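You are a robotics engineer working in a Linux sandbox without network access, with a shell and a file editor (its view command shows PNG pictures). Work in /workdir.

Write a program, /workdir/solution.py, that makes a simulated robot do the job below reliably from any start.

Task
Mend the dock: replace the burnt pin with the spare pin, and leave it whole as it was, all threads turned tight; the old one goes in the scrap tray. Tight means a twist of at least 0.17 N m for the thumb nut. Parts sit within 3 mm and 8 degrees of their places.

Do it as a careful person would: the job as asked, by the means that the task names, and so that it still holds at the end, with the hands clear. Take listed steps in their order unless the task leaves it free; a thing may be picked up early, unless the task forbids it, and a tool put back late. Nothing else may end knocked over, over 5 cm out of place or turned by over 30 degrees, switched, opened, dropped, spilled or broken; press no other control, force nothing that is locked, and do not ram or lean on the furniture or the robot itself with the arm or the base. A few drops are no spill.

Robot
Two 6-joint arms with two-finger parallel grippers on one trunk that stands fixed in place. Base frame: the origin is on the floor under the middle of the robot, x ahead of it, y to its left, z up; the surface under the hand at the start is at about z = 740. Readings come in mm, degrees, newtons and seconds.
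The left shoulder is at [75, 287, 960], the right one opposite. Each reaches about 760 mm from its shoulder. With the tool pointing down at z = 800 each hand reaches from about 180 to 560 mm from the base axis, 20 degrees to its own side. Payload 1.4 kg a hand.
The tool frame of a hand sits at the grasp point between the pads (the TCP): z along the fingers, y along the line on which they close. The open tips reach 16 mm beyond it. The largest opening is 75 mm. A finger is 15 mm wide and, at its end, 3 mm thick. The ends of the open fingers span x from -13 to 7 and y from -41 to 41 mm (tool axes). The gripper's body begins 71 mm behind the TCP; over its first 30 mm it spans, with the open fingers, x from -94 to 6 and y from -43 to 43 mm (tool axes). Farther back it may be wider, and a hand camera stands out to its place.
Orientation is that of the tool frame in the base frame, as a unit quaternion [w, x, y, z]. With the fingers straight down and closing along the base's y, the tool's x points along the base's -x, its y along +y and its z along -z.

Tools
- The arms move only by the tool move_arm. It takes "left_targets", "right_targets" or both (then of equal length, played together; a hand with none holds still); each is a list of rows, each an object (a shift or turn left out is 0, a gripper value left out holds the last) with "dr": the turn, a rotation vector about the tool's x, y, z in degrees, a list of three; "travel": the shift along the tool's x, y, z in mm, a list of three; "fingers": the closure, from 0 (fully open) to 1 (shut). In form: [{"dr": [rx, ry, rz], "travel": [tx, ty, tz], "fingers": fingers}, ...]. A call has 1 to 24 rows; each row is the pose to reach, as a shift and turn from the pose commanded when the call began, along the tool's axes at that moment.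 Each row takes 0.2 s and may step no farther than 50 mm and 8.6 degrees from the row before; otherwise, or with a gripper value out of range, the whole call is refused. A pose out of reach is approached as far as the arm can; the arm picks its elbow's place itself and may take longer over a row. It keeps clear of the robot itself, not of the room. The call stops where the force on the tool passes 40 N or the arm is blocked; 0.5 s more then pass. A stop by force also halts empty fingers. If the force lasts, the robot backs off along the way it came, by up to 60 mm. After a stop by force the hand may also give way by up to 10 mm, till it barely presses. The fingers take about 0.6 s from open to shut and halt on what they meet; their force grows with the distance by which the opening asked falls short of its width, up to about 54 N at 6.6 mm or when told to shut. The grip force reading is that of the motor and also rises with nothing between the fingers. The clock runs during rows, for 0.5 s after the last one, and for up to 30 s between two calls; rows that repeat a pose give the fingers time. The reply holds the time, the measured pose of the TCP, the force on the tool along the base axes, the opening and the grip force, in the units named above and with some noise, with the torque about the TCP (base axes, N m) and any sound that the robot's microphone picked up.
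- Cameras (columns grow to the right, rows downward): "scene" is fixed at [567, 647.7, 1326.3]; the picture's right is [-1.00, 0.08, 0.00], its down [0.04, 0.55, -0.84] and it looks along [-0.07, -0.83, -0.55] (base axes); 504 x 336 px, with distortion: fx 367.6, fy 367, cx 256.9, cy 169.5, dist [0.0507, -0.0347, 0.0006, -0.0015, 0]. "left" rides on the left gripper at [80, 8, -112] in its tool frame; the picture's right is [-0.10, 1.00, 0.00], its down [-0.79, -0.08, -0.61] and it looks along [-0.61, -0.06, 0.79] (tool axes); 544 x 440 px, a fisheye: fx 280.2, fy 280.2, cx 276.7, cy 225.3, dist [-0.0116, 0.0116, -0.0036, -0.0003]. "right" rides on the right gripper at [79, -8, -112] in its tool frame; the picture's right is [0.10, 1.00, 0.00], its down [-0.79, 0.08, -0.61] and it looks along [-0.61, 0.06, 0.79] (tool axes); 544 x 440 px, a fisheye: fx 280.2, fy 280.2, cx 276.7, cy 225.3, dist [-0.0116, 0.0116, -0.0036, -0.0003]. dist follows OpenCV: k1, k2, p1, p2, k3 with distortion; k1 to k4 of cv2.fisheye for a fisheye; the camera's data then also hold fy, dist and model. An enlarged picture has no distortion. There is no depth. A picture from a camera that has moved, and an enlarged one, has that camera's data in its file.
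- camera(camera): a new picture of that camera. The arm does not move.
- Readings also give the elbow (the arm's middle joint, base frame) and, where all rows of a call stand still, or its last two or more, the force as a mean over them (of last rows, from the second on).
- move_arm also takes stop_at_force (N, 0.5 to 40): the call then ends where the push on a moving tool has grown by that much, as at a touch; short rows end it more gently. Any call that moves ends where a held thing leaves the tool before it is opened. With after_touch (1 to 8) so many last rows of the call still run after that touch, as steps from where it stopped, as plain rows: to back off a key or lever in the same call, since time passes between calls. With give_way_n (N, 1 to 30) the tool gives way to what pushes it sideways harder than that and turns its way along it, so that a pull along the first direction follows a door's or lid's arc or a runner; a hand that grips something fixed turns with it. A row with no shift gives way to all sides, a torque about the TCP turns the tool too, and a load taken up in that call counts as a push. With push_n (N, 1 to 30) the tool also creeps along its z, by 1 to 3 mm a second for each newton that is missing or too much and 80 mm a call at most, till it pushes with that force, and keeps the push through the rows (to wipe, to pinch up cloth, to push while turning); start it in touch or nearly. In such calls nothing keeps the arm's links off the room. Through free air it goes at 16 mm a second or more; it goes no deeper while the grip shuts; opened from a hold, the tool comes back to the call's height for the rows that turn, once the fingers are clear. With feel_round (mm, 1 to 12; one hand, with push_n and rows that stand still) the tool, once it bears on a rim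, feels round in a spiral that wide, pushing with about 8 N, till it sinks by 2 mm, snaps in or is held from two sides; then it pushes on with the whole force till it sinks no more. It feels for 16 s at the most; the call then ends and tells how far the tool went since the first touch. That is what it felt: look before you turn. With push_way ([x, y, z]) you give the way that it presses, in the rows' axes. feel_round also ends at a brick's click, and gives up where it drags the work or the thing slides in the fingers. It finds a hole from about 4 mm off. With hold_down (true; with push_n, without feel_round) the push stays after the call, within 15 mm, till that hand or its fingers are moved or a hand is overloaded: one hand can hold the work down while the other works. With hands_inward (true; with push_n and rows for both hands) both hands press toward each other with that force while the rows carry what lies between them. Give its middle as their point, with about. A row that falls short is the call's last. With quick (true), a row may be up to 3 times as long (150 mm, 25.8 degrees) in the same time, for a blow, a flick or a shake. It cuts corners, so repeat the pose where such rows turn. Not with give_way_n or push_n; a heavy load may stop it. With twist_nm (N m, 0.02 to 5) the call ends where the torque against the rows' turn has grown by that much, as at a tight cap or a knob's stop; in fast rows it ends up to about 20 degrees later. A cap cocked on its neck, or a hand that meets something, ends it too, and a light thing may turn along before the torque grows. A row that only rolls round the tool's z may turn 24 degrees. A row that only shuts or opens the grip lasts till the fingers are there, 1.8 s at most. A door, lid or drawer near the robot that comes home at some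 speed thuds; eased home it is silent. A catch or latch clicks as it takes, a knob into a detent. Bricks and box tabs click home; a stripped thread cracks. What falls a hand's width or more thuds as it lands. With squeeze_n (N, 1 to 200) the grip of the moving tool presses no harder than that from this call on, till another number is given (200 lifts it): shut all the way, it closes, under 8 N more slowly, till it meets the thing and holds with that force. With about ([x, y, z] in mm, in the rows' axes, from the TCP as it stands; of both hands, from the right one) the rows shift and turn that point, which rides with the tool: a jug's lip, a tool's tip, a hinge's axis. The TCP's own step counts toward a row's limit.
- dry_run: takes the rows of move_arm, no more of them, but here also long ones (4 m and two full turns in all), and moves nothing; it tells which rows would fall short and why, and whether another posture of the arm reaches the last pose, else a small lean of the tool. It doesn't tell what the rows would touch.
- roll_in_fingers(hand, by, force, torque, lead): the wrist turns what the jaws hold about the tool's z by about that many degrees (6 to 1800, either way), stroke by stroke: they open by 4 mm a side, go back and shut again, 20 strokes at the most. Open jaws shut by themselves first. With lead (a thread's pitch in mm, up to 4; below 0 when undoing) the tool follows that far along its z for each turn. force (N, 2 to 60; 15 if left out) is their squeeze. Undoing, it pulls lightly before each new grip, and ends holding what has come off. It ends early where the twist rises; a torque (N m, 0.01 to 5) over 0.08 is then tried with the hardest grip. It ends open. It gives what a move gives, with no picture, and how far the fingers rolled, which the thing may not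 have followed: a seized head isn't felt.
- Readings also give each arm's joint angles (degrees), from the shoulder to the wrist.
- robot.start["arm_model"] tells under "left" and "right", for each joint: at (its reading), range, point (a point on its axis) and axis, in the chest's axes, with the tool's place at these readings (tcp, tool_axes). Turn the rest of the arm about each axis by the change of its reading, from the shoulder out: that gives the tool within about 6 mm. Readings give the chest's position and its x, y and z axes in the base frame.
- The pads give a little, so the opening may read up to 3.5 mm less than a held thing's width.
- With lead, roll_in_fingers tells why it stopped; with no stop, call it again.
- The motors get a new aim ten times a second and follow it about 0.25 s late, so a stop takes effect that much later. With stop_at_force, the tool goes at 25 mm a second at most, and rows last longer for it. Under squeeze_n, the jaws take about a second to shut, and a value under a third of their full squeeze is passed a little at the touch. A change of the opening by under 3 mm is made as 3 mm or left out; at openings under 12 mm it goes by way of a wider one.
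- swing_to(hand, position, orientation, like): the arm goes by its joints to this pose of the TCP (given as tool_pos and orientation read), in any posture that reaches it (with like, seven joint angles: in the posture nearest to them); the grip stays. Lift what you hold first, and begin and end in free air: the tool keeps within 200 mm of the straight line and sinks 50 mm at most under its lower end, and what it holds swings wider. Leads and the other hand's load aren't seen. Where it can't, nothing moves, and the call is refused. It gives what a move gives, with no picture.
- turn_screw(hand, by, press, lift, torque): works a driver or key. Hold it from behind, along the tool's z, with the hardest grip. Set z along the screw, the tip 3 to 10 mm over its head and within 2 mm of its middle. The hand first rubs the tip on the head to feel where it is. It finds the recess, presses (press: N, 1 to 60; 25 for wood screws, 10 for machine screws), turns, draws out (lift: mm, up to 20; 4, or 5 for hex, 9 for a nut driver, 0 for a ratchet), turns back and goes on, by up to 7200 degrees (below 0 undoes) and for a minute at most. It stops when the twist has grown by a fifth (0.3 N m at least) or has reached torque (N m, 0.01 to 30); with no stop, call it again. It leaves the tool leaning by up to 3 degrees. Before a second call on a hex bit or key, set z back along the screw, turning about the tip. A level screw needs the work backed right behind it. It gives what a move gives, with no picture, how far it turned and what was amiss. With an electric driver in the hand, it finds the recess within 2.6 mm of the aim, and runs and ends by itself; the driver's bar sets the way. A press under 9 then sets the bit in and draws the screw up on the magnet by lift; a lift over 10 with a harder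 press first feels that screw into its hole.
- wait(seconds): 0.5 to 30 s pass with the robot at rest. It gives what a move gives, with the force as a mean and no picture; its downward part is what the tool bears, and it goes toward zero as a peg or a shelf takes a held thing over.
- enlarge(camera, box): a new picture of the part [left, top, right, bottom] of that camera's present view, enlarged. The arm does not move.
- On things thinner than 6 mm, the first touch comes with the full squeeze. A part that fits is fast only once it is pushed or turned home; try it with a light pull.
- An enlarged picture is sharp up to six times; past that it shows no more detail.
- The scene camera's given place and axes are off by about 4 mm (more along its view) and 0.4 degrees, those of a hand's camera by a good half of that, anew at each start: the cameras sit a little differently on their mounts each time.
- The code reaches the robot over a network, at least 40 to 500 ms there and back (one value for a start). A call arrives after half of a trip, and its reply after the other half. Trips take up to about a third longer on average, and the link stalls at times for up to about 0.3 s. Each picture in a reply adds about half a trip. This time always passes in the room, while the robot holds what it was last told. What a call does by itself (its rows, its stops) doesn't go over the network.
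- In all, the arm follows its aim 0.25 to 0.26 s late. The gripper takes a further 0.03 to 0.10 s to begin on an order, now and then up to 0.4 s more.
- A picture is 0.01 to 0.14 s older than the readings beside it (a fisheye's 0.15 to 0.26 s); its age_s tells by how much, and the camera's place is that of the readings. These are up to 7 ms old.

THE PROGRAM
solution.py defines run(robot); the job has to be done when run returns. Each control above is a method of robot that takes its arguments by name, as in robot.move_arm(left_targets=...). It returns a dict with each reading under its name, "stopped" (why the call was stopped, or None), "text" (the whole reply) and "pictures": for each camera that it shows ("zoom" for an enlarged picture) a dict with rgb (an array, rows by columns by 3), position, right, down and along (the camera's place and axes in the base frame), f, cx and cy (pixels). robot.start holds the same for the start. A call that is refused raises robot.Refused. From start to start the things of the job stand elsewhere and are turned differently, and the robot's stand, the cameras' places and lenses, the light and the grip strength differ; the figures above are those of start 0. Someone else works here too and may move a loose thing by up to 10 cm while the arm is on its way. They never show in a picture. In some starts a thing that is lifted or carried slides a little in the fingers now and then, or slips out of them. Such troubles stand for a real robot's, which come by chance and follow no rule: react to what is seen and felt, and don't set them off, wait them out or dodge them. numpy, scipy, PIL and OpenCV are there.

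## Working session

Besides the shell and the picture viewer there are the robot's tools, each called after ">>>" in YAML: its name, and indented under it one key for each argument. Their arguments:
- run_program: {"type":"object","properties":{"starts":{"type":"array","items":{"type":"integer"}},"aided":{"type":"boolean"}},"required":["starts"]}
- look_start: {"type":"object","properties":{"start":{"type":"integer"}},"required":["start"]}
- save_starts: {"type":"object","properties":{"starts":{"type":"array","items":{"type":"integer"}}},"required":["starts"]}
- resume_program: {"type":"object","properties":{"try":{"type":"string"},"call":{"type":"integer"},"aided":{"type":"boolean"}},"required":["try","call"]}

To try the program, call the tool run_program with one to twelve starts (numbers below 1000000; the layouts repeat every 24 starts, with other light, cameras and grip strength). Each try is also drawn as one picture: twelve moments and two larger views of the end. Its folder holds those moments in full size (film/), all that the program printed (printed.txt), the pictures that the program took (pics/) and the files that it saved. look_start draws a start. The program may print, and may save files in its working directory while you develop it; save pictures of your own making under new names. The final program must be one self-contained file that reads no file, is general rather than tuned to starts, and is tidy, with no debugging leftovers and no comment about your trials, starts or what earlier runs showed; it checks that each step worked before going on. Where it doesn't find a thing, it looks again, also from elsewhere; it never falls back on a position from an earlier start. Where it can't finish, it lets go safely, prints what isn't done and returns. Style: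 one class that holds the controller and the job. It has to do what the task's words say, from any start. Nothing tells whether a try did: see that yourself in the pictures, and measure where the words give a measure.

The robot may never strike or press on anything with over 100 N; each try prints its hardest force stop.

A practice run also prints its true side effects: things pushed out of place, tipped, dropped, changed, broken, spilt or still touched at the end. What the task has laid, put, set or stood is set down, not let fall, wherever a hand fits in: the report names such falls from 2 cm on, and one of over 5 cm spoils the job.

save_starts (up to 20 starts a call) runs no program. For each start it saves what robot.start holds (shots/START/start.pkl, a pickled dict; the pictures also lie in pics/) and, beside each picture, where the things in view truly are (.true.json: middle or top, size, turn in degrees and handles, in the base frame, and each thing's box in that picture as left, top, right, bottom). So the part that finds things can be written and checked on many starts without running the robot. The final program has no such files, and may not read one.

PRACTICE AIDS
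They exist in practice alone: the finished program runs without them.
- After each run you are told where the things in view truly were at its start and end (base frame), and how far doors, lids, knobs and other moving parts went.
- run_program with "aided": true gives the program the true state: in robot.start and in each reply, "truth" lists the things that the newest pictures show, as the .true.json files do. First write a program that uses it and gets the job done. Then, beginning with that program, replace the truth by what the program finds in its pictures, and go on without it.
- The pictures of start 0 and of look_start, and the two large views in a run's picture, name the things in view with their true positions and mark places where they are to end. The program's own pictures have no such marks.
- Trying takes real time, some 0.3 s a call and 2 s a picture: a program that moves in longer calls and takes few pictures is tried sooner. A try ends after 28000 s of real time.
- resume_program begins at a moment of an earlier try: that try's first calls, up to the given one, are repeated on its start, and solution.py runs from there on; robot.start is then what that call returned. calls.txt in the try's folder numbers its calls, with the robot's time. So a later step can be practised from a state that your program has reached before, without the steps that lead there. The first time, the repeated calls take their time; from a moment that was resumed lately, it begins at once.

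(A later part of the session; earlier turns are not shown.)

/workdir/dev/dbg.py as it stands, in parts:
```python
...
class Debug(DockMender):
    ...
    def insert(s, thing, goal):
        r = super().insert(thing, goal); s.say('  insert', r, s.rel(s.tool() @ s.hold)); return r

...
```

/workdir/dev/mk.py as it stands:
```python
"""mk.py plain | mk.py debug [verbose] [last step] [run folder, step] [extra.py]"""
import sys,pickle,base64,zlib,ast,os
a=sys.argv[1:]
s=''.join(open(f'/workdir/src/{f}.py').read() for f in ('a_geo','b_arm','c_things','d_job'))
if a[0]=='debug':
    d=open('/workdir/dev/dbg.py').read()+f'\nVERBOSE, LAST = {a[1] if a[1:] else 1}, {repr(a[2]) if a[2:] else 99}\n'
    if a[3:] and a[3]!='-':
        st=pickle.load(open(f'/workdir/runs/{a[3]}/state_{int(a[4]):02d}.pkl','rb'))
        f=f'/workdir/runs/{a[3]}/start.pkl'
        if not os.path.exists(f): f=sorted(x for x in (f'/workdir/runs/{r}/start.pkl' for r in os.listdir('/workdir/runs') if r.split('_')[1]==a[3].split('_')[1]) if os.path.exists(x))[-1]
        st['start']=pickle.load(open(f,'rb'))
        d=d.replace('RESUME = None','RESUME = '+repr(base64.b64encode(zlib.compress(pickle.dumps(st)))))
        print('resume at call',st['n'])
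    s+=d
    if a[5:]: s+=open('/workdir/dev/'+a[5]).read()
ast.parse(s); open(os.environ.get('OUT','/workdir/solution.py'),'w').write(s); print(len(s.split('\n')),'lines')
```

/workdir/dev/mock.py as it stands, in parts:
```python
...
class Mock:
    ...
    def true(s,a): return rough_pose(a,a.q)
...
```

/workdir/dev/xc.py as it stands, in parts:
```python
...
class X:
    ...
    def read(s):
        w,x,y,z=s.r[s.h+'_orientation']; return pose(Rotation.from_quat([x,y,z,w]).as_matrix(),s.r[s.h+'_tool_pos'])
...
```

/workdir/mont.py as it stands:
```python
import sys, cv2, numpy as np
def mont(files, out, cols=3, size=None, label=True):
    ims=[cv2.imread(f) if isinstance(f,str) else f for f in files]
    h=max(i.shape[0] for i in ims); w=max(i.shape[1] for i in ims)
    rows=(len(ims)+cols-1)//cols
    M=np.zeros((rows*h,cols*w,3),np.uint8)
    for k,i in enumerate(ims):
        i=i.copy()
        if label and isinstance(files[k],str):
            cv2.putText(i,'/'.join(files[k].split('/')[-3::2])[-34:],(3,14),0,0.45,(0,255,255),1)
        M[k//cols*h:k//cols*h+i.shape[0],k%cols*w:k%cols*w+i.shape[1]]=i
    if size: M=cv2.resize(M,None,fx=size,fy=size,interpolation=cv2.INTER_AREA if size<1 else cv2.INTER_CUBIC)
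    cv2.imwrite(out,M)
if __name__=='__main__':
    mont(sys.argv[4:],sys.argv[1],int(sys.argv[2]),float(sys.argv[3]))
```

```bash
cd /workdir; grep -B14 -A16 "insert False" runs/023_start74/log.txt | grep -v '!!' | sed 's/stopped in row.*F\[/F[/' | cut -c1-200; for s in 72 73 74 75 76 77 78 79 80 81 82 83; do echo "$s $(grep 'wring True' runs/023_start$s/log.txt | sed 's/.*T\[/T[/; s/ w.*//' | tr '\n' ' ') $(grep -c REFUSED runs/023_start$s/log.txt) $(grep -c BLOCKED runs/023_start$s/log.txt) $(grep -c DETOUR runs/023_start$s/log.txt) $(tail -n 1 runs/023_start$s/log.txt)"; done
```

```text
 291   592  824 r travel p[-153.1  299.8   61.6] h59 l22 q [58 55 65 35 88  0]
 294   611  830 r   dock 1 0.00/0 ok [0. 0. 0. 0. 0. 0.] 
 295   611  832 r   dock 2 0.00/0 ok [0. 0. 0. 0. 0. 0.] 
 295   611  832 r   measure ring 0.97/342 [-107.5  280.4    3.     0.7   -0.2    0.2] by [0.1 1.1 0.5]
 299   619  837 r   lower ok 4 z [-5.5  0.3  3.   0.6] miss [ 0.9  0.6  0.6  0.1 -0.1  0. ] lead [-2.2 -1.5 -4.3] F[-0.5 -0.7  0. ] T[-0.04, -0.01, -0.01] w26.4
 301   622  840 r   rise 22 -> 17 True F[ 1.7  2.7 -0.6] T[0.0, 0.05, -0.03] w6.8
 301   622  840 r travel p[-45.6  20.9 130.6] h58 l22 q [ 22  28  95  38  76 -34]
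 305   629  852 r   load ['0.98/296'] [ 0.6  0.  -0.5 -0.   0.3  0.9] at [-5.4 -0.9 98.6 -0.4  1.5 -1.1]
 310   637  861 r   lower ok 5 z [10.2  4.3  1.6  1.9  0.1] miss [-0.3  0.2  0.1  0.1 -0.1 -0.1] lead [ 2.4 -1.   0.9] F[-0.9  1.4 -0.4] T[0.03, 0.05, 0.04] w6.8
 314   639  869 r   load ['0.97/376'] [ 0.1  0.5 -0.5 -0.4  0.1 -0. ] at [-0.2 -0.2 86.3  0.1  0.5  0.2]
 317   646  876 r   press -> 17.3 z [-2.7 -6.9] miss [-3.  -1.2 -6.9 -0.3  0.8 -0.1] F[-1.  -0.4  2.3] T[-0.06, -0.06, -0.03] w6.8
 319   664  898 r   feel -3.9 F[0.4 0.1 0.5] T[-0.02, -0.02, 0.01] w7.2
 320   665  900 r   press -> 17.0 z [-8.6] miss [-6.5 -0.4 -8.6  0.1  2.2  0.2] F[-0.4  0.3  2.5] T[0.1, -0.02, 0.02] w7.2
 320   665  900 r   insert False [ 7.2  0.4 82.8 -0.1 -2.2 -0.2]
 321   668  903 r   rise 23 -> 20 True F[-1.9 -0.4 -0.9] T[-0.01, 0.02, -0.02] w7.2
 321   668  903 r plan ring right final cost 0.3 w7  to p[-45.7  20.3  86.7] h59 l22 tilt 0 0.1s
 321   668  903 r travel p[-45.7  20.3 128.7] h59 l22 q [ 22  28  96  36  76 -35]
 325   671  911 r   load ['0.99/305'] [-0.2 -0.7 -0.5  1.2  0.8 -0.1] at [ -5.1  -4.8 104.3  -2.3   0.8  -0.6]
 329   679  918 r   lower ok 4 z [ 0.7  2.3  1.7 -1. ] miss [ 0.2  0.3 -1.   0.   0.1 -0. ] lead [6.6 1.6 3.2] F[-0.3  0.  -0.8] T[0.01, 0.03, 0.01] w6.8
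 333   681  927 r   load ['0.95/375'] [ 0.1  0.5 -0.1 -0.5  0.   0. ] at [-1.2  0.6 86.7  0.   0.5  0.2]
 339   691  939 r   press -> 0.8 z [-3.5 -1.  -1.1 -2.4 -4.8] miss [-0.6 -0.1 -4.8 -0.3  0.  -0.1] F[-0.5  0.2  2.1] T[-0.17, -0.04, 0.01] w6.8
 339   691  939 r   insert True [ 0.6  0.3 64.7  0.3 -0.   0.1]
 344   697  949 r   measure ring 0.98/301 [ 1.  -0.1 63.8  0.  -0.1  0.1] by [ 0.4 -0.5 -0.9]
 344   697  949 r ===== put on and tighten the first thumb nut
 344   697  950 r plan first thumb nut right final cost 0.1 w24 from p[-112.2   43.8   33.4] h29 l15 to p[ -3.1 -73.8 108.5] h28 l15 tilt 0 1.2s
 344   697  950 r travel p[-112.2   43.8   67.4] h29 l15 q [ 31  28 109  25  89   2]
 348   705  959 r   measure first thumb nut 0.91/206 [-108.9   45.5    0.7    0.2    0.     0.3] by [ 0.2 -0.1 -0.2]
 352   712  963 r   lower ok 4 z [-3.9  1.2 -0.8 -0.5] miss [ 0.2  0.2 -0.5 -0.   0.2 -0.1] lead [5.  2.  0.1] F[-0.9  0.2  0.1] T[0.02, -0.03, -0.04] w42.0
 354   716  968 r   rise 22 -> 22 True F[ 0.3 -0.1 -0.1] T[-0.02, 0.02, 0.01] w23.2
 354   716  968 r travel p[ -3.1 -73.8 138.5] h28 l15 q [ 10  35  81  48  84 -18]
72 T[-0.05, 0.21, 0.31] T[0.03, 0.19, 0.48]  0 0 0  507   934 1236 r END
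73 T[-0.09, 0.08, 0.34] T[-0.12, 0.44, 0.41]  0 0 0  523  1098 1431 r END
74 T[0.04, -0.02, 0.31] T[0.21, -0.14, 0.34]  0 0 0  494  1043 1376 r END
75 T[0.02, -0.05, 0.34] T[-0.06, -0.39, 0.36]  0 0 0  515  1059 1346 r END
76 T[-0.02, -0.01, 0.33] T[-0.04, -0.16, 0.42]  0 0 1  530  1260 1528 r END
77 T[-0.09, 0.12, 0.32] T[-0.17, 0.36, 0.31]  0 0 0  472   997 1322 r END
78 T[-0.02, -0.13, 0.34] T[0.11, 0.24, 0.48]  0 0 0  471  1078 1342 r END
79 T[0.16, -0.28, 0.34] T[-0.03, 0.01, 0.34]  0 1 0  486   984 1299 r END
80 T[0.09, -0.06, 0.33] T[-0.07, -0.29, 0.32]  0 0 0  509  1098 1418 r END
81 T[-0.03, 0.45, 0.39] T[-0.26, 0.1, 0.33]  0 0 1  530  1203 1508 r END
82 T[-0.05, 0.09, 0.37] T[-0.02, -0.09, 0.34]  0 0 0  470   864 1195 r END
83 T[0.09, -0.01, 0.32] T[0.07, 0.07, 0.41]  0 0 0  519  1071 1356 r END
```

```bash
cd /workdir; python3 -c "
import json,glob
for t in json.load(open(sorted(glob.glob('shots/0/pics/*scene*.true.json'))[0])):
    print(t) if 'nut' in str(t) else None
" 2>&1 | cut -c1-400; grep -n -A14 "def wring" runs/016_start25/solution.py | head -40; grep -n "TIGHT" runs/016_start25/solution.py | head; grep -n -A32 "def probe" runs/016_start25/solution.py; grep -h -i "probe" runs/016_start*/printed.txt | cut -c1-260
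```

```text
1412:    def wring(self, nut, lean, last):
1413-        """Turns a gripped nut on in small steps, up to the last heading; tells whether it bears the full twist."""
1414-        start = self.heading(last + 120)
1415-        for heading in np.arange(start - 4, max(start - 30, last), -4):
1416-            self.follow(self.stroke(nut, lean, heading, heading)[:5])
1417-            if self.reading[self.arm.name + "_ft_torque"][2] > TIGHT:
1418-                return True
1419-        return False
1420-
1421-    def screw(self, nut, turns):
1422-        """Turns a nut on its stud stroke by stroke, upwards for turns above zero; tells whether it has gone tight."""
1423-        arm, lean, headings = self.strokes_for(nut)
1424-        self.use(arm)
1425-        first, last = headings[[0, -1]] if turns > 0 else headings[[-1, 0]]
1426-        count, tight = int(np.ceil(abs(turns) * 360 / abs(last - first))), False
--
1643:    def wring(s, *a):
1644-        s.say('  wring from', s.hl(s.tool()), s.force()); r = super().wring(*a); s.say('  wring', r, s.hl(s.tool()), s.force()); return r
1645-
1646-    def lose(s, thing, where):
1647-        s.say('  LOSE', thing.name, s.rel(where), s.force()); super().lose(thing, where)
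1648-
1649-    def rise(s, h):
1650-        z = s.tool()[2, 3]; r = super().rise(h)
1651-        if s.held or not r: s.say('  rise %.0f -> %.0f' % (h, s.tool()[2, 3] - z), r, s.force())
1652-        return r
1653-
1654-    def strokes_for(s, nut):
1655-        r = super().strokes_for(nut); s.say('strokes', r[0].name, r[1], r[2][[0, -1]]); return r
1656-
1657-    def follow(s, path, width=None, first=False, **k):
702:NUT_GRIP, NUT_OPEN, SNUG, TIGHT = (0, 0, 16.5), 38, 0.2, 0.3
1417:            if self.reading[self.arm.name + "_ft_torque"][2] > TIGHT:
 605   998 1247 r PROBE [(-0.1, -0.05), (0.1, 0.14), (0.8, 0.28), (1.6, 0.33), (3.0, 0.35), (4.6, 0.39), (5.9, 0.43), (7.4, 0.39), (9.2, 0.38), (10.9, 0.36), (12.2, 0.34)]
 622  1025 1279 r PROBE [(-0.1, 0.03), (0.1, 0.17), (0.4, 0.31), (1.1, 0.39), (2.4, 0.42), (3.9, 0.49)]
 649  1082 1371 r PROBE [(-0.2, 0.1), (0.1, 0.18), (0.7, 0.27), (1.9, 0.29), (3.3, 0.32), (4.5, 0.33), (5.8, 0.36), (7.4, 0.35), (8.7, 0.42), (10.1, 0.41), (11.4, 0.43)]
 671  1115 1413 r PROBE [(0.1, 0.02), (0.3, 0.12), (0.8, 0.28), (1.7, 0.33), (3.1, 0.35), (4.6, 0.41), (6.1, 0.38), (7.3, 0.38), (8.9, 0.4), (10.3, 0.44), (12.0, 0.41)]
 518   887 1120 r PROBE [(0.1, 0.05), (0.2, 0.14), (0.7, 0.28), (1.6, 0.35), (3.0, 0.36), (4.2, 0.41), (6.0, 0.38), (7.1, 0.41), (8.5, 0.47), (10.0, 0.43), (11.3, 0.5)]
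 540   920 1169 r PROBE [(0.2, 0.09), (0.3, 0.15), (0.7, 0.24), (1.8, 0.34), (3.2, 0.32), (4.4, 0.37), (5.7, 0.41), (7.0, 0.44), (8.6, 0.48), (10.0, 0.45), (11.2, 0.48)]
```

```bash
cd /workdir; grep -l "    stroke " runs/*/printed.txt; for f in $(grep -l "    stroke " runs/*/printed.txt | tail -n 3); do echo $f; grep "    stroke " $f | grep "w2[34]" | sed 's/.*h\(-\?[0-9]*\) l.*T\[[^,]*,[^,]*, \([^]]*\)\].*/\1:\2/' | tr '\n' ' '; echo; done; for s in 72 73 74 75 76 77 78 79 80 81 82 83; do echo "$s $(grep 'wring' runs/023_start$s/log.txt | sed 's/.*wring \([A-Za-z]*\) p\[[^]]*\] h\(-\?[0-9]*\) l.*T\[[^,]*,[^,]*, \([^]]*\)\].*/\1 \2:\3/' | tr '\n' ' ')"; done
```

```text
runs/014_start0/printed.txt
runs/014_start8/printed.txt
runs/015_start0/printed.txt
runs/015_start8/printed.txt
runs/014_start8/printed.txt
-239:-0.01 
runs/015_start0/printed.txt
-251:-0.05 -251:-0.02 -251:-0.08 -251:-0.06 -251:-0.01 -251:-0.01 -251:-0.03 -251:-0.05 -251:-0.06 -251:-0.08 -251:-0.02 -258:-0.04 -259:-0.07 -258:0.02 -258:-0.03 -258:-0.07 -259:-0.03 -258:-0.01 -258:-0.03 -259:-0.01 -258:-0.05 -259:-0.03 -259:-0.05 -259:-0.02 -258:-0.06 -258:-0.04 -91:0.05 -91:0.06 -91:0.08 -91:0.08 -91:0.04 -91:0.05 -91:0.06 -91:0.06 -91:0.05 -39:0.03 -38:0.03 -38:0.03 -38:0.04 -39:0.01 -38:0.04 -39:0.01 -38:0.05 -39:0.03 -39:0.02 -39:0.03 -38:0.04 -39:0.07 
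runs/015_start8/printed.txt
-239:0.01 -240:-0.01 -239:-0.02 -239:-0.04 -239:-0.04 -239:-0.03 -239:-0.01 -239:-0.04 -239:-0.02 -239:-0.07 -239:-0.04 -258:-0.07 -258:-0.05 -258:0.0 -259:-0.05 -258:-0.03 -258:-0.03 -258:-0.04 -258:-0.02 -257:-0.02 -257:-0.02 -258:-0.09 -259:-0.03 -258:-0.05 -258:0.0 -258:0.01 -258:-0.06 -257:0.01 
72 from -73:0.0 True -94:0.31 from -268:-0.05 False 67:0.3 from -261:-0.06 True 87:0.48 
73 from -26:-0.05 True -53:0.34 from -29:-0.03 False -35:0.08 from -259:-0.04 True 83:0.41 
74 from -258:-0.03 True 76:0.31 from -6:-0.05 True -31:0.34 
75 from -29:-0.1 False -53:0.25 from -239:-0.1 True -243:0.34 from -0:-0.05 False -26:0.27 from -255:-0.11 True 84:0.36 
76 from -236:-0.05 True -260:0.33 from 62:-0.03 False 38:0.28 from -264:-0.06 True 80:0.42 
77 from -44:-0.1 True -66:0.32 from -234:-0.08 True -251:0.31 
78 from -70:-0.02 True -94:0.34 from 57:-0.03 True 37:0.48 
79 from -16:-0.03 True -37:0.34 from 23:-0.02 True 1:0.34 
80 from -18:-0.05 True -42:0.33 from -14:0.02 False -17:0.11 from -263:-0.04 True 76:0.32 
81 from 48:-0.08 False 23:0.28 from -253:-0.14 True -257:0.39 from -20:-0.06 True -39:0.33 
82 from -72:-0.04 True -97:0.37 from -71:-0.01 False -89:0.24 from -225:-0.04 True -230:0.34 
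83 from -244:-0.03 False -269:0.28 from -239:-0.09 True -244:0.32 from 74:-0.03 True 61:0.41 
```

```bash
cd /workdir/dev; rm -rf src_023; cp -r ../src src_023; python3 mk.py plain; cd ..; python3 -m pyflakes solution.py 2>&1 | head; awk 'length>120' solution.py | wc -l; grep -n "^class \|open(\|pickle\|print(" solution.py; python3 - <<'EOF'
import ast,re
s=open('/workdir/solution.py').read(); t=ast.parse(s)
names=[n.name for n in ast.walk(t) if isinstance(n,ast.FunctionDef)]
for n in t.body:
    if isinstance(n,ast.Assign):
        names+= [x.id for tg in n.targets for x in ast.walk(tg) if isinstance(x,ast.Name)]
    if isinstance(n,(ast.Import,ast.ImportFrom)): names+=[(a.asname or a.name) for a in n.names]
print('used once:',[n for n in names if len(re.findall(r'\b'+n+r'\b',s))<2])
EOF
```

```text
1657 lines
python3.13: No module named pyflakes
0
756:class DockMender:
1619:            print(f"Beginning anew: {trouble}.")
1650:            print(f"Stopped: {trouble}. Not done: {'; '.join(step[0] for step in self.steps())}.")
used once: ['__init__']
```

>>> run_program:
  starts: [12,13,14,15,16,17,18,19,20,21,22,23]

```text
start 12: the program ran to its end; ended at 1036 s after 480 calls; force stops 0; side effects: none; picture: runs/024_start12/film.png
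truly, at the start (base frame, mm): spare pin middle [594.0, -161.0, 762.0], turned 34.0 degrees; insulating bridge middle [500.0, -150.0, 799.0], turned -90.0 degrees; dock ring middle [500.0, -150.0, 814.0], turned -90.0 degrees; thumb nut middle [500.0, -78.0, 823.0], turned -90.0 degrees; thumb nut middle [500.0, -222.0, 823.0], turned -90.0 degrees; dock scrap top [560.0, 150.0, 744.0], turned -90.0 degrees; spares board middle [540.0, -350.0, 750.0], turned -90.0 degrees; scrap tray middle [560.0, 150.0, 757.0], turned -90.0 degrees
truly, at the end (base frame, mm): blue pin middle [500.0, -173.0, 784.0], turned -90.0 degrees; spare pin middle [500.0, -150.0, 784.0], turned 110.0 degrees; insulating bridge middle [500.0, -150.0, 799.0], turned -90.0 degrees; dock ring middle [500.0, -150.0, 814.0], turned -90.0 degrees; thumb nut middle [500.0, -78.0, 823.0], turned -2.0 degrees; thumb nut middle [500.0, -222.0, 823.0], turned -18.0 degrees; burnt pin middle [565.0, 150.0, 766.0], turned -45.0 degrees; dock scrap top [560.0, 150.0, 744.0], turned -90.0 degrees; spares board middle [540.0, -350.0, 750.0], turned -90.0 degrees; scrap tray middle [560.0, 150.0, 757.0], turned -90.0 degrees

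start 13: the program ran to its end; ended at 1102 s after 525 calls; force stops 0; side effects: none; picture: runs/024_start13/film.png
truly, at the start (base frame, mm): spare pin middle [469.0, -439.0, 762.0], turned -52.0 degrees; insulating bridge middle [500.0, -150.0, 799.0], turned -90.0 degrees; dock ring middle [500.0, -150.0, 814.0], turned -90.0 degrees; thumb nut middle [500.0, -78.0, 823.0], turned -90.0 degrees; thumb nut middle [500.0, -222.0, 823.0], turned -90.0 degrees; dock scrap top [560.0, 150.0, 744.0], turned -90.0 degrees; spares board middle [540.0, -350.0, 750.0], turned -90.0 degrees; scrap tray middle [560.0, 150.0, 757.0], turned -90.0 degrees
truly, at the end (base frame, mm): blue pin middle [500.0, -173.0, 784.0], turned -90.0 degrees; insulating bridge middle [500.0, -151.0, 799.0], turned -90.0 degrees; dock ring middle [500.0, -150.0, 814.0], turned -90.0 degrees; thumb nut middle [500.0, -78.0, 823.0], turned -49.0 degrees; thumb nut middle [500.0, -222.0, 823.0], turned -50.0 degrees; burnt pin middle [564.0, 150.0, 766.0], turned -31.0 degrees; dock scrap top [560.0, 150.0, 744.0], turned -90.0 degrees; spares board middle [540.0, -350.0, 750.0], turned -90.0 degrees; scrap tray middle [560.0, 150.0, 757.0], turned -90.0 degrees

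start 14: the program ran to its end; ended at 1328 s after 584 calls; force stops 0; side effects: none; picture: runs/024_start14/film.png
truly, at the start (base frame, mm): spare pin middle [678.0, -58.0, 762.0], turned 14.0 degrees; insulating bridge middle [500.0, -50.0, 799.0], turned -90.0 degrees; dock ring middle [500.0, -50.0, 814.0], turned -90.0 degrees; thumb nut middle [500.0, 22.0, 823.0], turned -90.0 degrees; thumb nut middle [500.0, -122.0, 823.0], turned -90.0 degrees; dock scrap top [560.0, 250.0, 744.0], turned -90.0 degrees; spares board middle [540.0, -250.0, 750.0], turned -90.0 degrees; scrap tray middle [560.0, 250.0, 757.0], turned -90.0 degrees
truly, at the end (base frame, mm): blue pin middle [500.0, -73.0, 784.0], turned -90.0 degrees; spare pin middle [500.0, -50.0, 784.0], turned 77.0 degrees; insulating bridge middle [500.0, -50.0, 799.0], turned -90.0 degrees; dock ring middle [500.0, -51.0, 814.0], turned -90.0 degrees; thumb nut middle [500.0, 22.0, 823.0], turned -14.0 degrees; thumb nut middle [500.0, -122.0, 823.0], turned -34.0 degrees; burnt pin middle [566.0, 250.0, 766.0], turned -14.0 degrees; dock scrap top [560.0, 250.0, 744.0], turned -90.0 degrees; scrap tray middle [560.0, 250.0, 757.0], turned -90.0 degrees; spares board middle [540.0, -250.0, 750.0], turned -90.0 degrees
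Beginning anew: the spare pin has moved.

start 15: the program ran to its end; ended at 1042 s after 500 calls; force stops 0; side effects: none; picture: runs/024_start15/film.png
truly, at the start (base frame, mm): spare pin middle [514.0, -406.0, 762.0], turned 82.0 degrees; insulating bridge middle [500.0, -150.0, 799.0], turned -90.0 degrees; dock ring middle [500.0, -150.0, 814.0], turned -90.0 degrees; thumb nut middle [500.0, -78.0, 823.0], turned -90.0 degrees; thumb nut middle [500.0, -222.0, 823.0], turned -90.0 degrees; dock scrap top [560.0, 150.0, 744.0], turned -90.0 degrees; scrap tray middle [560.0, 150.0, 757.0], turned -90.0 degrees; spares board middle [540.0, -350.0, 750.0], turned -90.0 degrees
truly, at the end (base frame, mm): blue pin middle [500.0, -173.0, 784.0], turned -90.0 degrees; spare pin middle [500.0, -150.0, 784.0], turned -166.0 degrees; insulating bridge middle [500.0, -151.0, 799.0], turned -90.0 degrees; dock ring middle [500.0, -150.0, 814.0], turned -90.0 degrees; thumb nut middle [500.0, -78.0, 823.0], turned -19.0 degrees; thumb nut middle [500.0, -222.0, 823.0], turned -15.0 degrees; burnt pin middle [564.0, 151.0, 766.0], turned -46.0 degrees; dock scrap top [564.0, 149.0, 744.0], turned -90.0 degrees; spares board middle [540.0, -350.0, 750.0], turned -90.0 degrees; scrap tray middle [564.0, 149.0, 757.0], turned -90.0 degrees

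start 16: the program ran to its end; ended at 1052 s after 531 calls; force stops 0; side effects: none; picture: runs/024_start16/film.png
truly, at the start (base frame, mm): spare pin middle [613.0, -372.0, 762.0], turned -13.0 degrees; insulating bridge middle [500.0, -150.0, 799.0], turned -90.0 degrees; dock ring middle [500.0, -150.0, 814.0], turned -90.0 degrees; thumb nut middle [500.0, -78.0, 823.0], turned -90.0 degrees; thumb nut middle [500.0, -222.0, 823.0], turned -90.0 degrees; dock scrap top [560.0, 150.0, 744.0], turned -90.0 degrees; spares board middle [540.0, -350.0, 750.0], turned -90.0 degrees; scrap tray middle [560.0, 150.0, 757.0], turned -90.0 degrees
truly, at the end (base frame, mm): blue pin middle [500.0, -173.0, 784.0], turned -90.0 degrees; spare pin middle [500.0, -150.0, 784.0], turned 82.0 degrees; insulating bridge middle [500.0, -151.0, 799.0], turned -90.0 degrees; dock ring middle [500.0, -150.0, 814.0], turned -90.0 degrees; thumb nut middle [500.0, -78.0, 823.0], turned -34.0 degrees; thumb nut middle [500.0, -222.0, 823.0], turned -32.0 degrees; burnt pin middle [564.0, 151.0, 766.0], turned -31.0 degrees; dock scrap top [562.0, 149.0, 744.0], turned -90.0 degrees; spares board middle [540.0, -350.0, 750.0], turned -90.0 degrees; scrap tray middle [562.0, 149.0, 757.0], turned -90.0 degrees

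start 17: the program ran to its end; ended at 992 s after 493 calls; force stops 0; side effects: none; picture: runs/024_start17/film.png
truly, at the start (base frame, mm): spare pin middle [617.0, -185.0, 762.0], turned 104.0 degrees; insulating bridge middle [500.0, -100.0, 799.0], turned -90.0 degrees; dock ring middle [500.0, -100.0, 814.0], turned -90.0 degrees; thumb nut middle [500.0, -28.0, 823.0], turned -90.0 degrees; thumb nut middle [500.0, -172.0, 823.0], turned -90.0 degrees; dock scrap top [560.0, 200.0, 744.0], turned -90.0 degrees; scrap tray middle [560.0, 200.0, 757.0], turned -90.0 degrees; spares board middle [540.0, -300.0, 750.0], turned -90.0 degrees
truly, at the end (base frame, mm): blue pin middle [500.0, -123.0, 784.0], turned -90.0 degrees; spare pin middle [500.0, -101.0, 784.0], turned 178.0 degrees; insulating bridge middle [500.0, -100.0, 799.0], turned -90.0 degrees; dock ring middle [500.0, -100.0, 814.0], turned -90.0 degrees; thumb nut middle [500.0, -28.0, 823.0], turned -54.0 degrees; thumb nut middle [500.0, -172.0, 823.0], turned -76.0 degrees; burnt pin middle [565.0, 201.0, 766.0], turned -31.0 degrees; dock scrap top [560.0, 200.0, 744.0], turned -90.0 degrees; spares board middle [540.0, -300.0, 750.0], turned -90.0 degrees; scrap tray middle [560.0, 200.0, 757.0], turned -90.0 degrees

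start 18: the program ran to its end; ended at 1091 s after 552 calls; force stops 0; side effects: none; picture: runs/024_start18/film.png
truly, at the start (base frame, mm): spare pin middle [634.0, -281.0, 762.0], turned -147.0 degrees; insulating bridge middle [500.0, -150.0, 799.0], turned -90.0 degrees; dock ring middle [500.0, -150.0, 814.0], turned -90.0 degrees; thumb nut middle [500.0, -78.0, 823.0], turned -90.0 degrees; thumb nut middle [500.0, -222.0, 823.0], turned -90.0 degrees; dock scrap top [560.0, 150.0, 744.0], turned -90.0 degrees; scrap tray middle [560.0, 150.0, 757.0], turned -90.0 degrees; spares board middle [540.0, -350.0, 750.0], turned -90.0 degrees
truly, at the end (base frame, mm): blue pin middle [500.0, -173.0, 784.0], turned -90.0 degrees; spare pin middle [500.0, -151.0, 784.0], turned -53.0 degrees; insulating bridge middle [500.0, -150.0, 799.0], turned -90.0 degrees; dock ring middle [500.0, -150.0, 814.0], turned -90.0 degrees; thumb nut middle [500.0, -78.0, 823.0], turned -40.0 degrees; thumb nut middle [500.0, -222.0, 823.0], turned -76.0 degrees; burnt pin middle [563.0, 150.0, 766.0], turned -30.0 degrees; dock scrap top [561.0, 150.0, 744.0], turned -90.0 degrees; spares board middle [540.0, -350.0, 750.0], turned -90.0 degrees; scrap tray middle [561.0, 150.0, 757.0], turned -90.0 degrees

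start 19: the program ran to its end; ended at 1170 s after 519 calls; force stops 0; side effects: none; picture: runs/024_start19/film.png
truly, at the start (base frame, mm): spare pin middle [591.0, -61.0, 762.0], turned 58.0 degrees; insulating bridge middle [500.0, -50.0, 799.0], turned -90.0 degrees; dock ring middle [500.0, -50.0, 814.0], turned -90.0 degrees; thumb nut middle [500.0, 22.0, 823.0], turned -90.0 degrees; thumb nut middle [500.0, -122.0, 823.0], turned -90.0 degrees; dock scrap top [560.0, 250.0, 744.0], turned -90.0 degrees; scrap tray middle [560.0, 250.0, 757.0], turned -90.0 degrees; spares board middle [540.0, -250.0, 750.0], turned -90.0 degrees
truly, at the end (base frame, mm): spare pin middle [500.0, -50.0, 784.0], turned 132.0 degrees; insulating bridge middle [500.0, -50.0, 799.0], turned -90.0 degrees; dock ring middle [501.0, -51.0, 814.0], turned -90.0 degrees; thumb nut middle [500.0, 22.0, 823.0], turned -55.0 degrees; thumb nut middle [500.0, -122.0, 823.0], turned -29.0 degrees; burnt pin middle [565.0, 249.0, 766.0], turned -15.0 degrees; dock scrap top [563.0, 249.0, 744.0], turned -90.0 degrees; spares board middle [540.0, -250.0, 750.0], turned -90.0 degrees; scrap tray middle [563.0, 249.0, 757.0], turned -90.0 degrees

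start 20: the program ran to its end; ended at 857 s after 482 calls; force stops 0; side effects: none; picture: runs/024_start20/film.png
truly, at the start (base frame, mm): spare pin middle [473.0, -133.0, 762.0], turned 42.0 degrees; insulating bridge middle [500.0, -250.0, 799.0], turned -90.0 degrees; dock ring middle [500.0, -250.0, 814.0], turned -90.0 degrees; thumb nut middle [500.0, -178.0, 823.0], turned -90.0 degrees; thumb nut middle [500.0, -322.0, 823.0], turned -90.0 degrees; dock scrap top [560.0, 50.0, 744.0], turned -90.0 degrees; scrap tray middle [560.0, 50.0, 757.0], turned -90.0 degrees; spares board middle [540.0, -450.0, 750.0], turned -90.0 degrees
truly, at the end (base frame, mm): blue pin middle [500.0, -273.0, 784.0], turned -90.0 degrees; spare pin middle [500.0, -250.0, 784.0], turned 45.0 degrees; insulating bridge middle [500.0, -251.0, 799.0], turned -90.0 degrees; dock ring middle [500.0, -250.0, 814.0], turned -90.0 degrees; thumb nut middle [500.0, -178.0, 823.0], turned 1.0 degrees; thumb nut middle [500.0, -322.0, 823.0], turned -18.0 degrees; burnt pin middle [564.0, 53.0, 766.0], turned -150.0 degrees; dock scrap top [560.0, 50.0, 744.0], turned -90.0 degrees; spares board middle [540.0, -450.0, 750.0], turned -90.0 degrees

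start 21: the program ran to its end; ended at 928 s after 493 calls; force stops 0; side effects: none; picture: runs/024_start21/film.png
truly, at the start (base frame, mm): spare pin middle [600.0, -96.0, 762.0], turned 94.0 degrees; insulating bridge middle [500.0, -150.0, 799.0], turned -90.0 degrees; dock ring middle [500.0, -150.0, 814.0], turned -90.0 degrees; thumb nut middle [500.0, -78.0, 823.0], turned -90.0 degrees; thumb nut middle [500.0, -222.0, 823.0], turned -90.0 degrees; dock scrap top [560.0, 150.0, 744.0], turned -90.0 degrees; scrap tray middle [560.0, 150.0, 757.0], turned -90.0 degrees; spares board middle [540.0, -350.0, 750.0], turned -90.0 degrees
truly, at the end (base frame, mm): blue pin middle [500.0, -173.0, 784.0], turned -90.0 degrees; spare pin middle [500.0, -151.0, 784.0], turned 176.0 degrees; insulating bridge middle [500.0, -151.0, 799.0], turned -90.0 degrees; dock ring middle [500.0, -150.0, 814.0], turned -90.0 degrees; thumb nut middle [500.0, -78.0, 823.0], turned -17.0 degrees; thumb nut middle [500.0, -222.0, 823.0], turned -28.0 degrees; burnt pin middle [563.0, 150.0, 766.0], turned -30.0 degrees; dock scrap top [562.0, 149.0, 744.0], turned -90.0 degrees; spares board middle [540.0, -350.0, 750.0], turned -90.0 degrees; scrap tray middle [562.0, 149.0, 757.0], turned -90.0 degrees
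Beginning anew: the second thumb nut is not where it was.

start 22: the program ran to its end; ended at 1239 s after 534 calls; force stops 0; side effects: none; picture: runs/024_start22/film.png
truly, at the start (base frame, mm): spare pin middle [595.0, -193.0, 762.0], turned -108.0 degrees; insulating bridge middle [500.0, -150.0, 799.0], turned -90.0 degrees; dock ring middle [500.0, -150.0, 814.0], turned -90.0 degrees; thumb nut middle [500.0, -78.0, 823.0], turned -90.0 degrees; thumb nut middle [500.0, -222.0, 823.0], turned -90.0 degrees; dock scrap top [560.0, 150.0, 744.0], turned -90.0 degrees; spares board middle [540.0, -350.0, 750.0], turned -90.0 degrees; scrap tray middle [560.0, 150.0, 757.0], turned -90.0 degrees; leaflet middle [750.0, -195.0, 873.0], turned -83.0 degrees
truly, at the end (base frame, mm): blue pin middle [500.0, -173.0, 784.0], turned -90.0 degrees; spare pin middle [500.0, -150.0, 784.0], turned -28.0 degrees; insulating bridge middle [500.0, -150.0, 799.0], turned -90.0 degrees; dock ring middle [500.0, -151.0, 814.0], turned -90.0 degrees; thumb nut middle [500.0, -78.0, 823.0], turned -27.0 degrees; thumb nut middle [500.0, -222.0, 823.0], turned -34.0 degrees; burnt pin middle [565.0, 149.0, 766.0], turned -45.0 degrees; dock scrap top [560.0, 150.0, 744.0], turned -90.0 degrees; spares board middle [540.0, -350.0, 750.0], turned -90.0 degrees; scrap tray middle [560.0, 150.0, 757.0], turned -90.0 degrees

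start 23: the program ran to its end; ended at 886 s after 478 calls; force stops 0; side effects: none; picture: runs/024_start23/film.png
truly, at the start (base frame, mm): spare pin middle [563.0, -314.0, 770.0], turned 28.0 degrees; insulating bridge middle [500.0, -150.0, 799.0], turned -90.0 degrees; dock ring middle [500.0, -150.0, 814.0], turned -90.0 degrees; thumb nut middle [500.0, -78.0, 823.0], turned -90.0 degrees; thumb nut middle [500.0, -222.0, 823.0], turned -90.0 degrees; dock scrap top [560.0, 150.0, 744.0], turned -90.0 degrees; spares board middle [600.0, -293.0, 750.0], turned -100.0 degrees; scrap tray middle [560.0, 150.0, 757.0], turned -90.0 degrees
truly, at the end (base frame, mm): blue pin middle [500.0, -173.0, 784.0], turned -90.0 degrees; spare pin middle [500.0, -151.0, 784.0], turned 131.0 degrees; insulating bridge middle [500.0, -151.0, 799.0], turned -90.0 degrees; dock ring middle [500.0, -151.0, 814.0], turned -90.0 degrees; thumb nut middle [500.0, -78.0, 823.0], turned -45.0 degrees; thumb nut middle [500.0, -222.0, 823.0], turned -34.0 degrees; burnt pin middle [565.0, 152.0, 766.0], turned -45.0 degrees; dock scrap top [563.0, 149.0, 744.0], turned -90.0 degrees; spares board middle [600.0, -293.0, 750.0], turned -100.0 degrees; scrap tray middle [563.0, 149.0, 757.0], turned -90.0 degrees
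```

View /workdir/runs/024_start13/film.png

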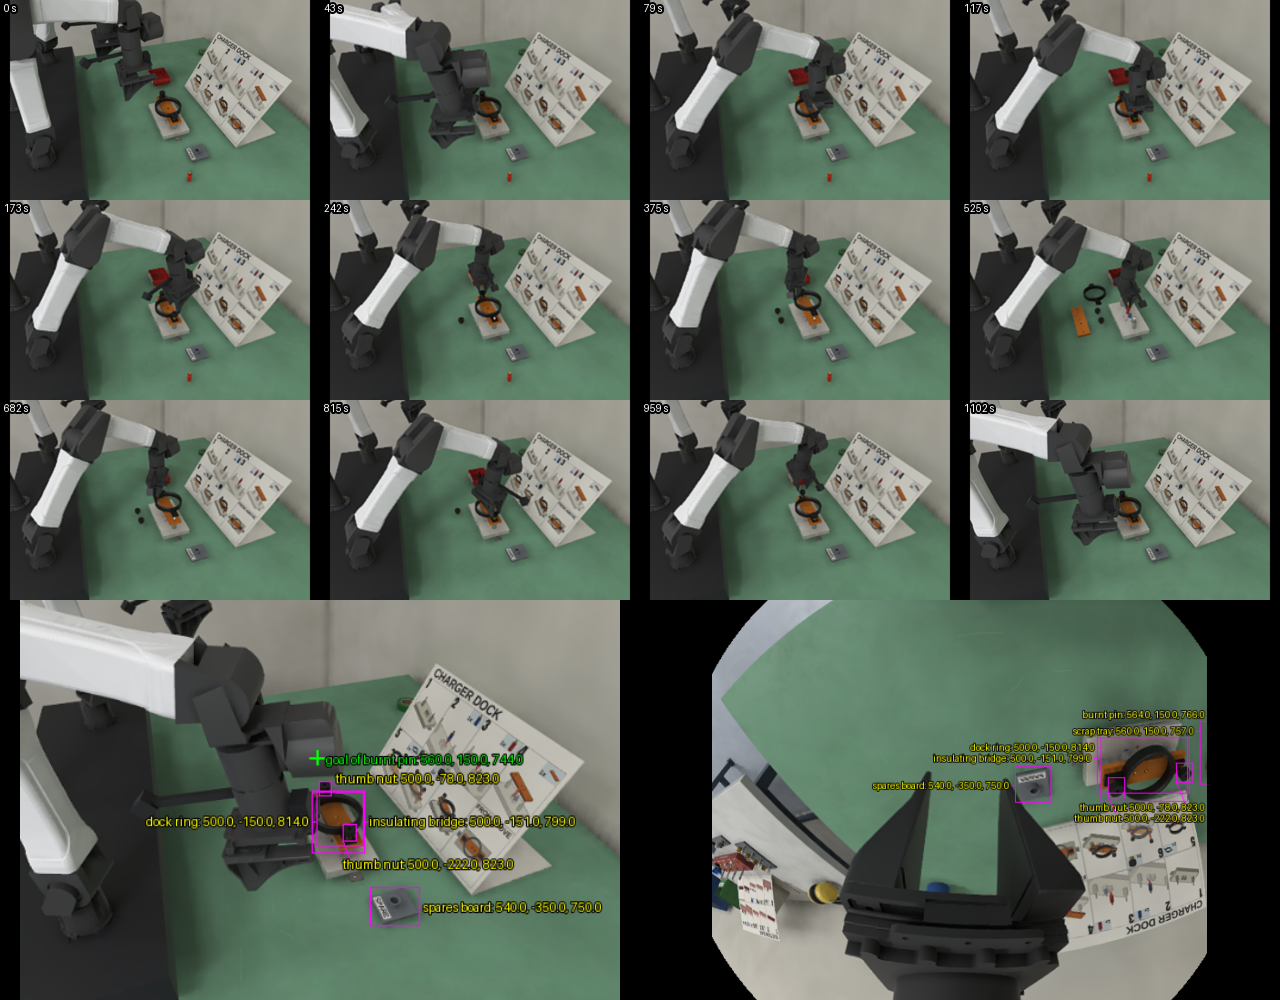

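```bash
cd /workdir; ls runs/024_start13; ls runs/024_start13/pics/*.png | wc -l; tail -n 5 runs/024_start13/calls.txt | cut -c1-200; for s in $(seq 12 23); do cmp solution.py runs/024_start$s/solution.py && echo "$s same; printed: $(cat runs/024_start$s/printed.txt | tr '\n' ' ')"; done
```

```text
calls.txt
film
film.png
pics
printed.txt
solution.py
112
521 1093.4 s wait
522 1093.6 s camera
523 1094.2 s enlarge
524 1096.9 s move_arm
525 1102.3 s move_arm
12 same; printed: 
13 same; printed: 
14 same; printed: Beginning anew: the spare pin has moved. 
15 same; printed: 
16 same; printed: 
17 same; printed: 
18 same; printed: 
19 same; printed: 
20 same; printed: 
21 same; printed: Beginning anew: the second thumb nut is not where it was. 
22 same; printed: 
23 same; printed: 
```

```bash
cd /workdir; cat > dev/u13.py <<'EOF'
import sys,glob,os,cv2,numpy as np
sys.path.insert(0,'/workdir')
from mont import mont
def pics(name):
    d=f'/workdir/runs/{name}'
    calls=[(int(l.split()[0]),float(l.split()[1])) for l in open(d+'/calls.txt') if l.split()[-1] in ('camera','enlarge')]
    fl=sorted((f for f in glob.glob(d+'/pics/*.png') if not os.path.basename(f).startswith('000')),key=lambda f:int(os.path.basename(f).split('_')[0]))
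    return list(zip(calls[::-1],fl[::-1]))[::-1]
name,t0,t1,cols,scale=sys.argv[1],float(sys.argv[2]),float(sys.argv[3]),int(sys.argv[4]),float(sys.argv[5])
ims=[]
for (n,t),f in pics(name):
    if t0<=t<=t1 and ('zoom' in f)==(len(sys.argv)>7):
        im=cv2.imread(f); im=cv2.resize(im,(544,440)); cv2.putText(im,f'{n} {t:.0f}s',(5,34),0,1.2,(255,255,255),3); ims.append(im)
print(len(ims)); mont(ims,sys.argv[6],cols,scale)
EOF
python3 dev/u13.py 024_start13 520 640 4 0.6 /tmp/a.png; python3 dev/u13.py 024_start21 0 2000 8 0.36 /tmp/b.png
```

```text
9
52
```

View /tmp/a.png

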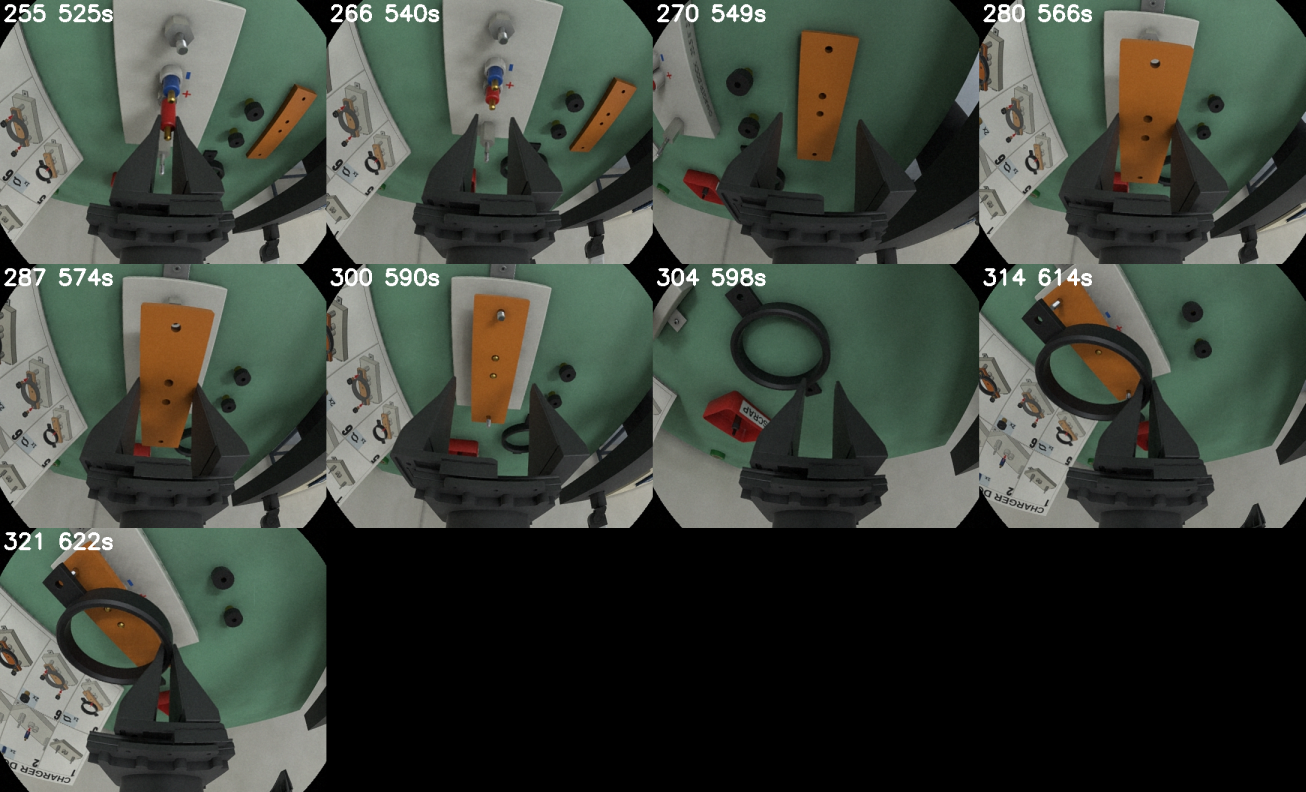

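View /tmp/b.png

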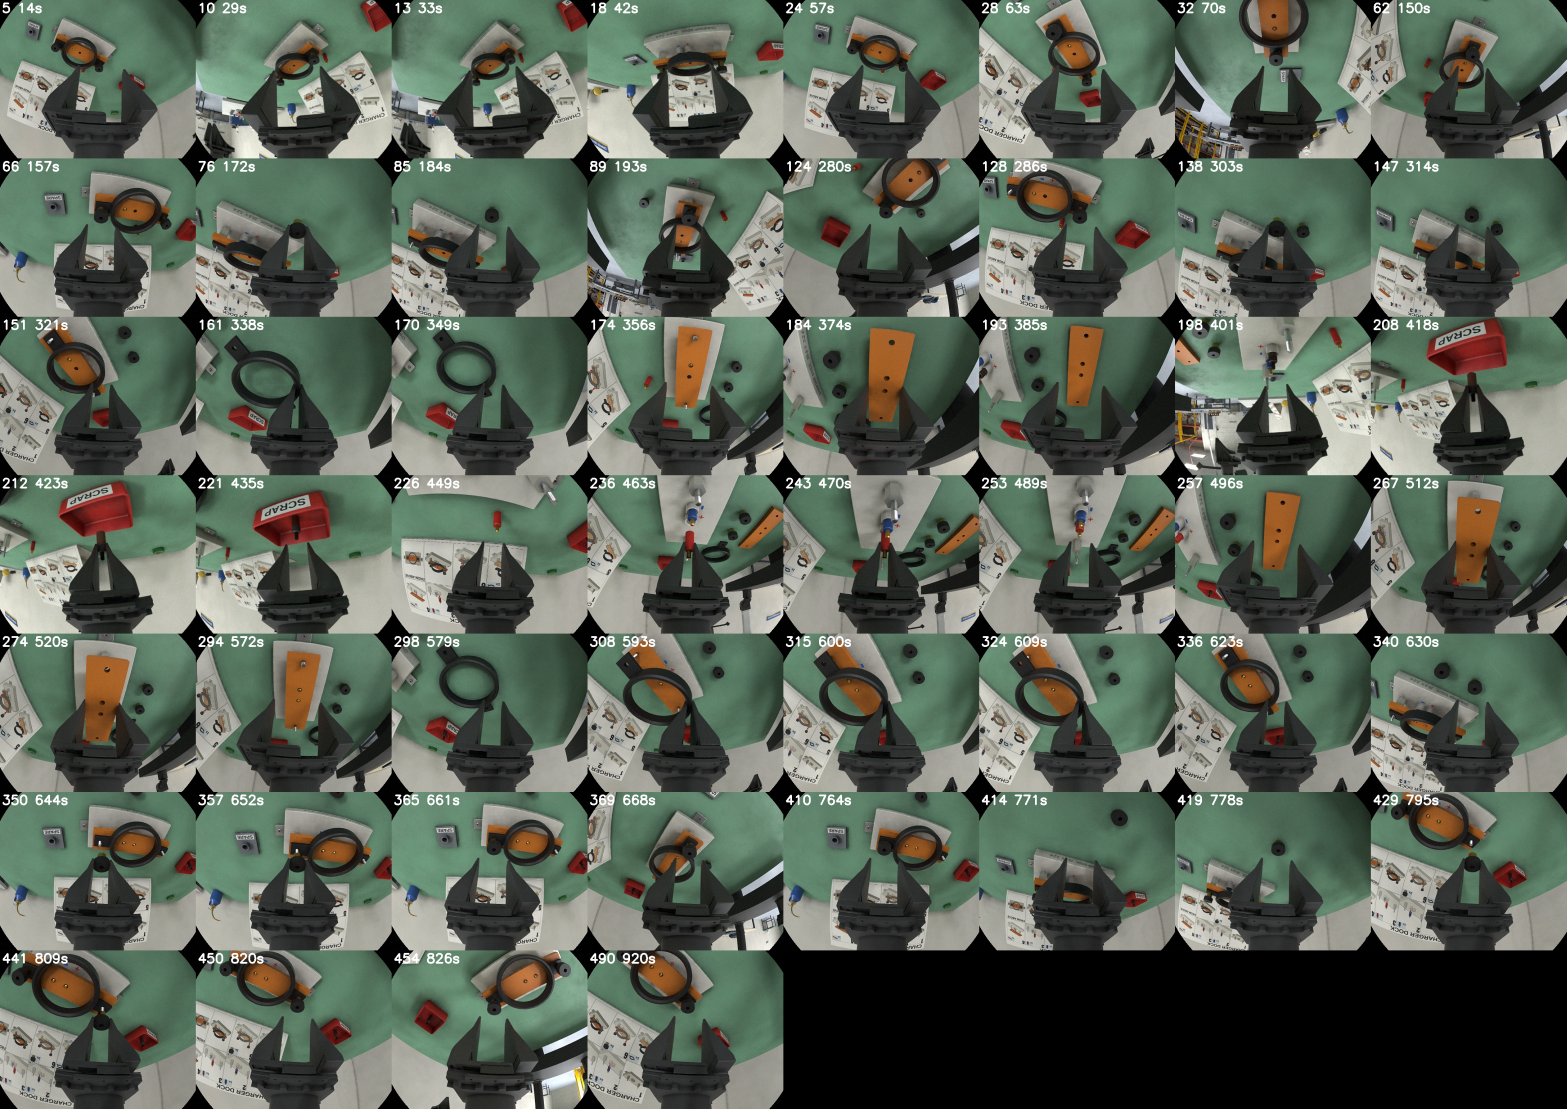

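```bash
cd /workdir; python3 dev/u13.py 024_start14 400 800 6 0.45 /tmp/a.png
```

```text
27
```

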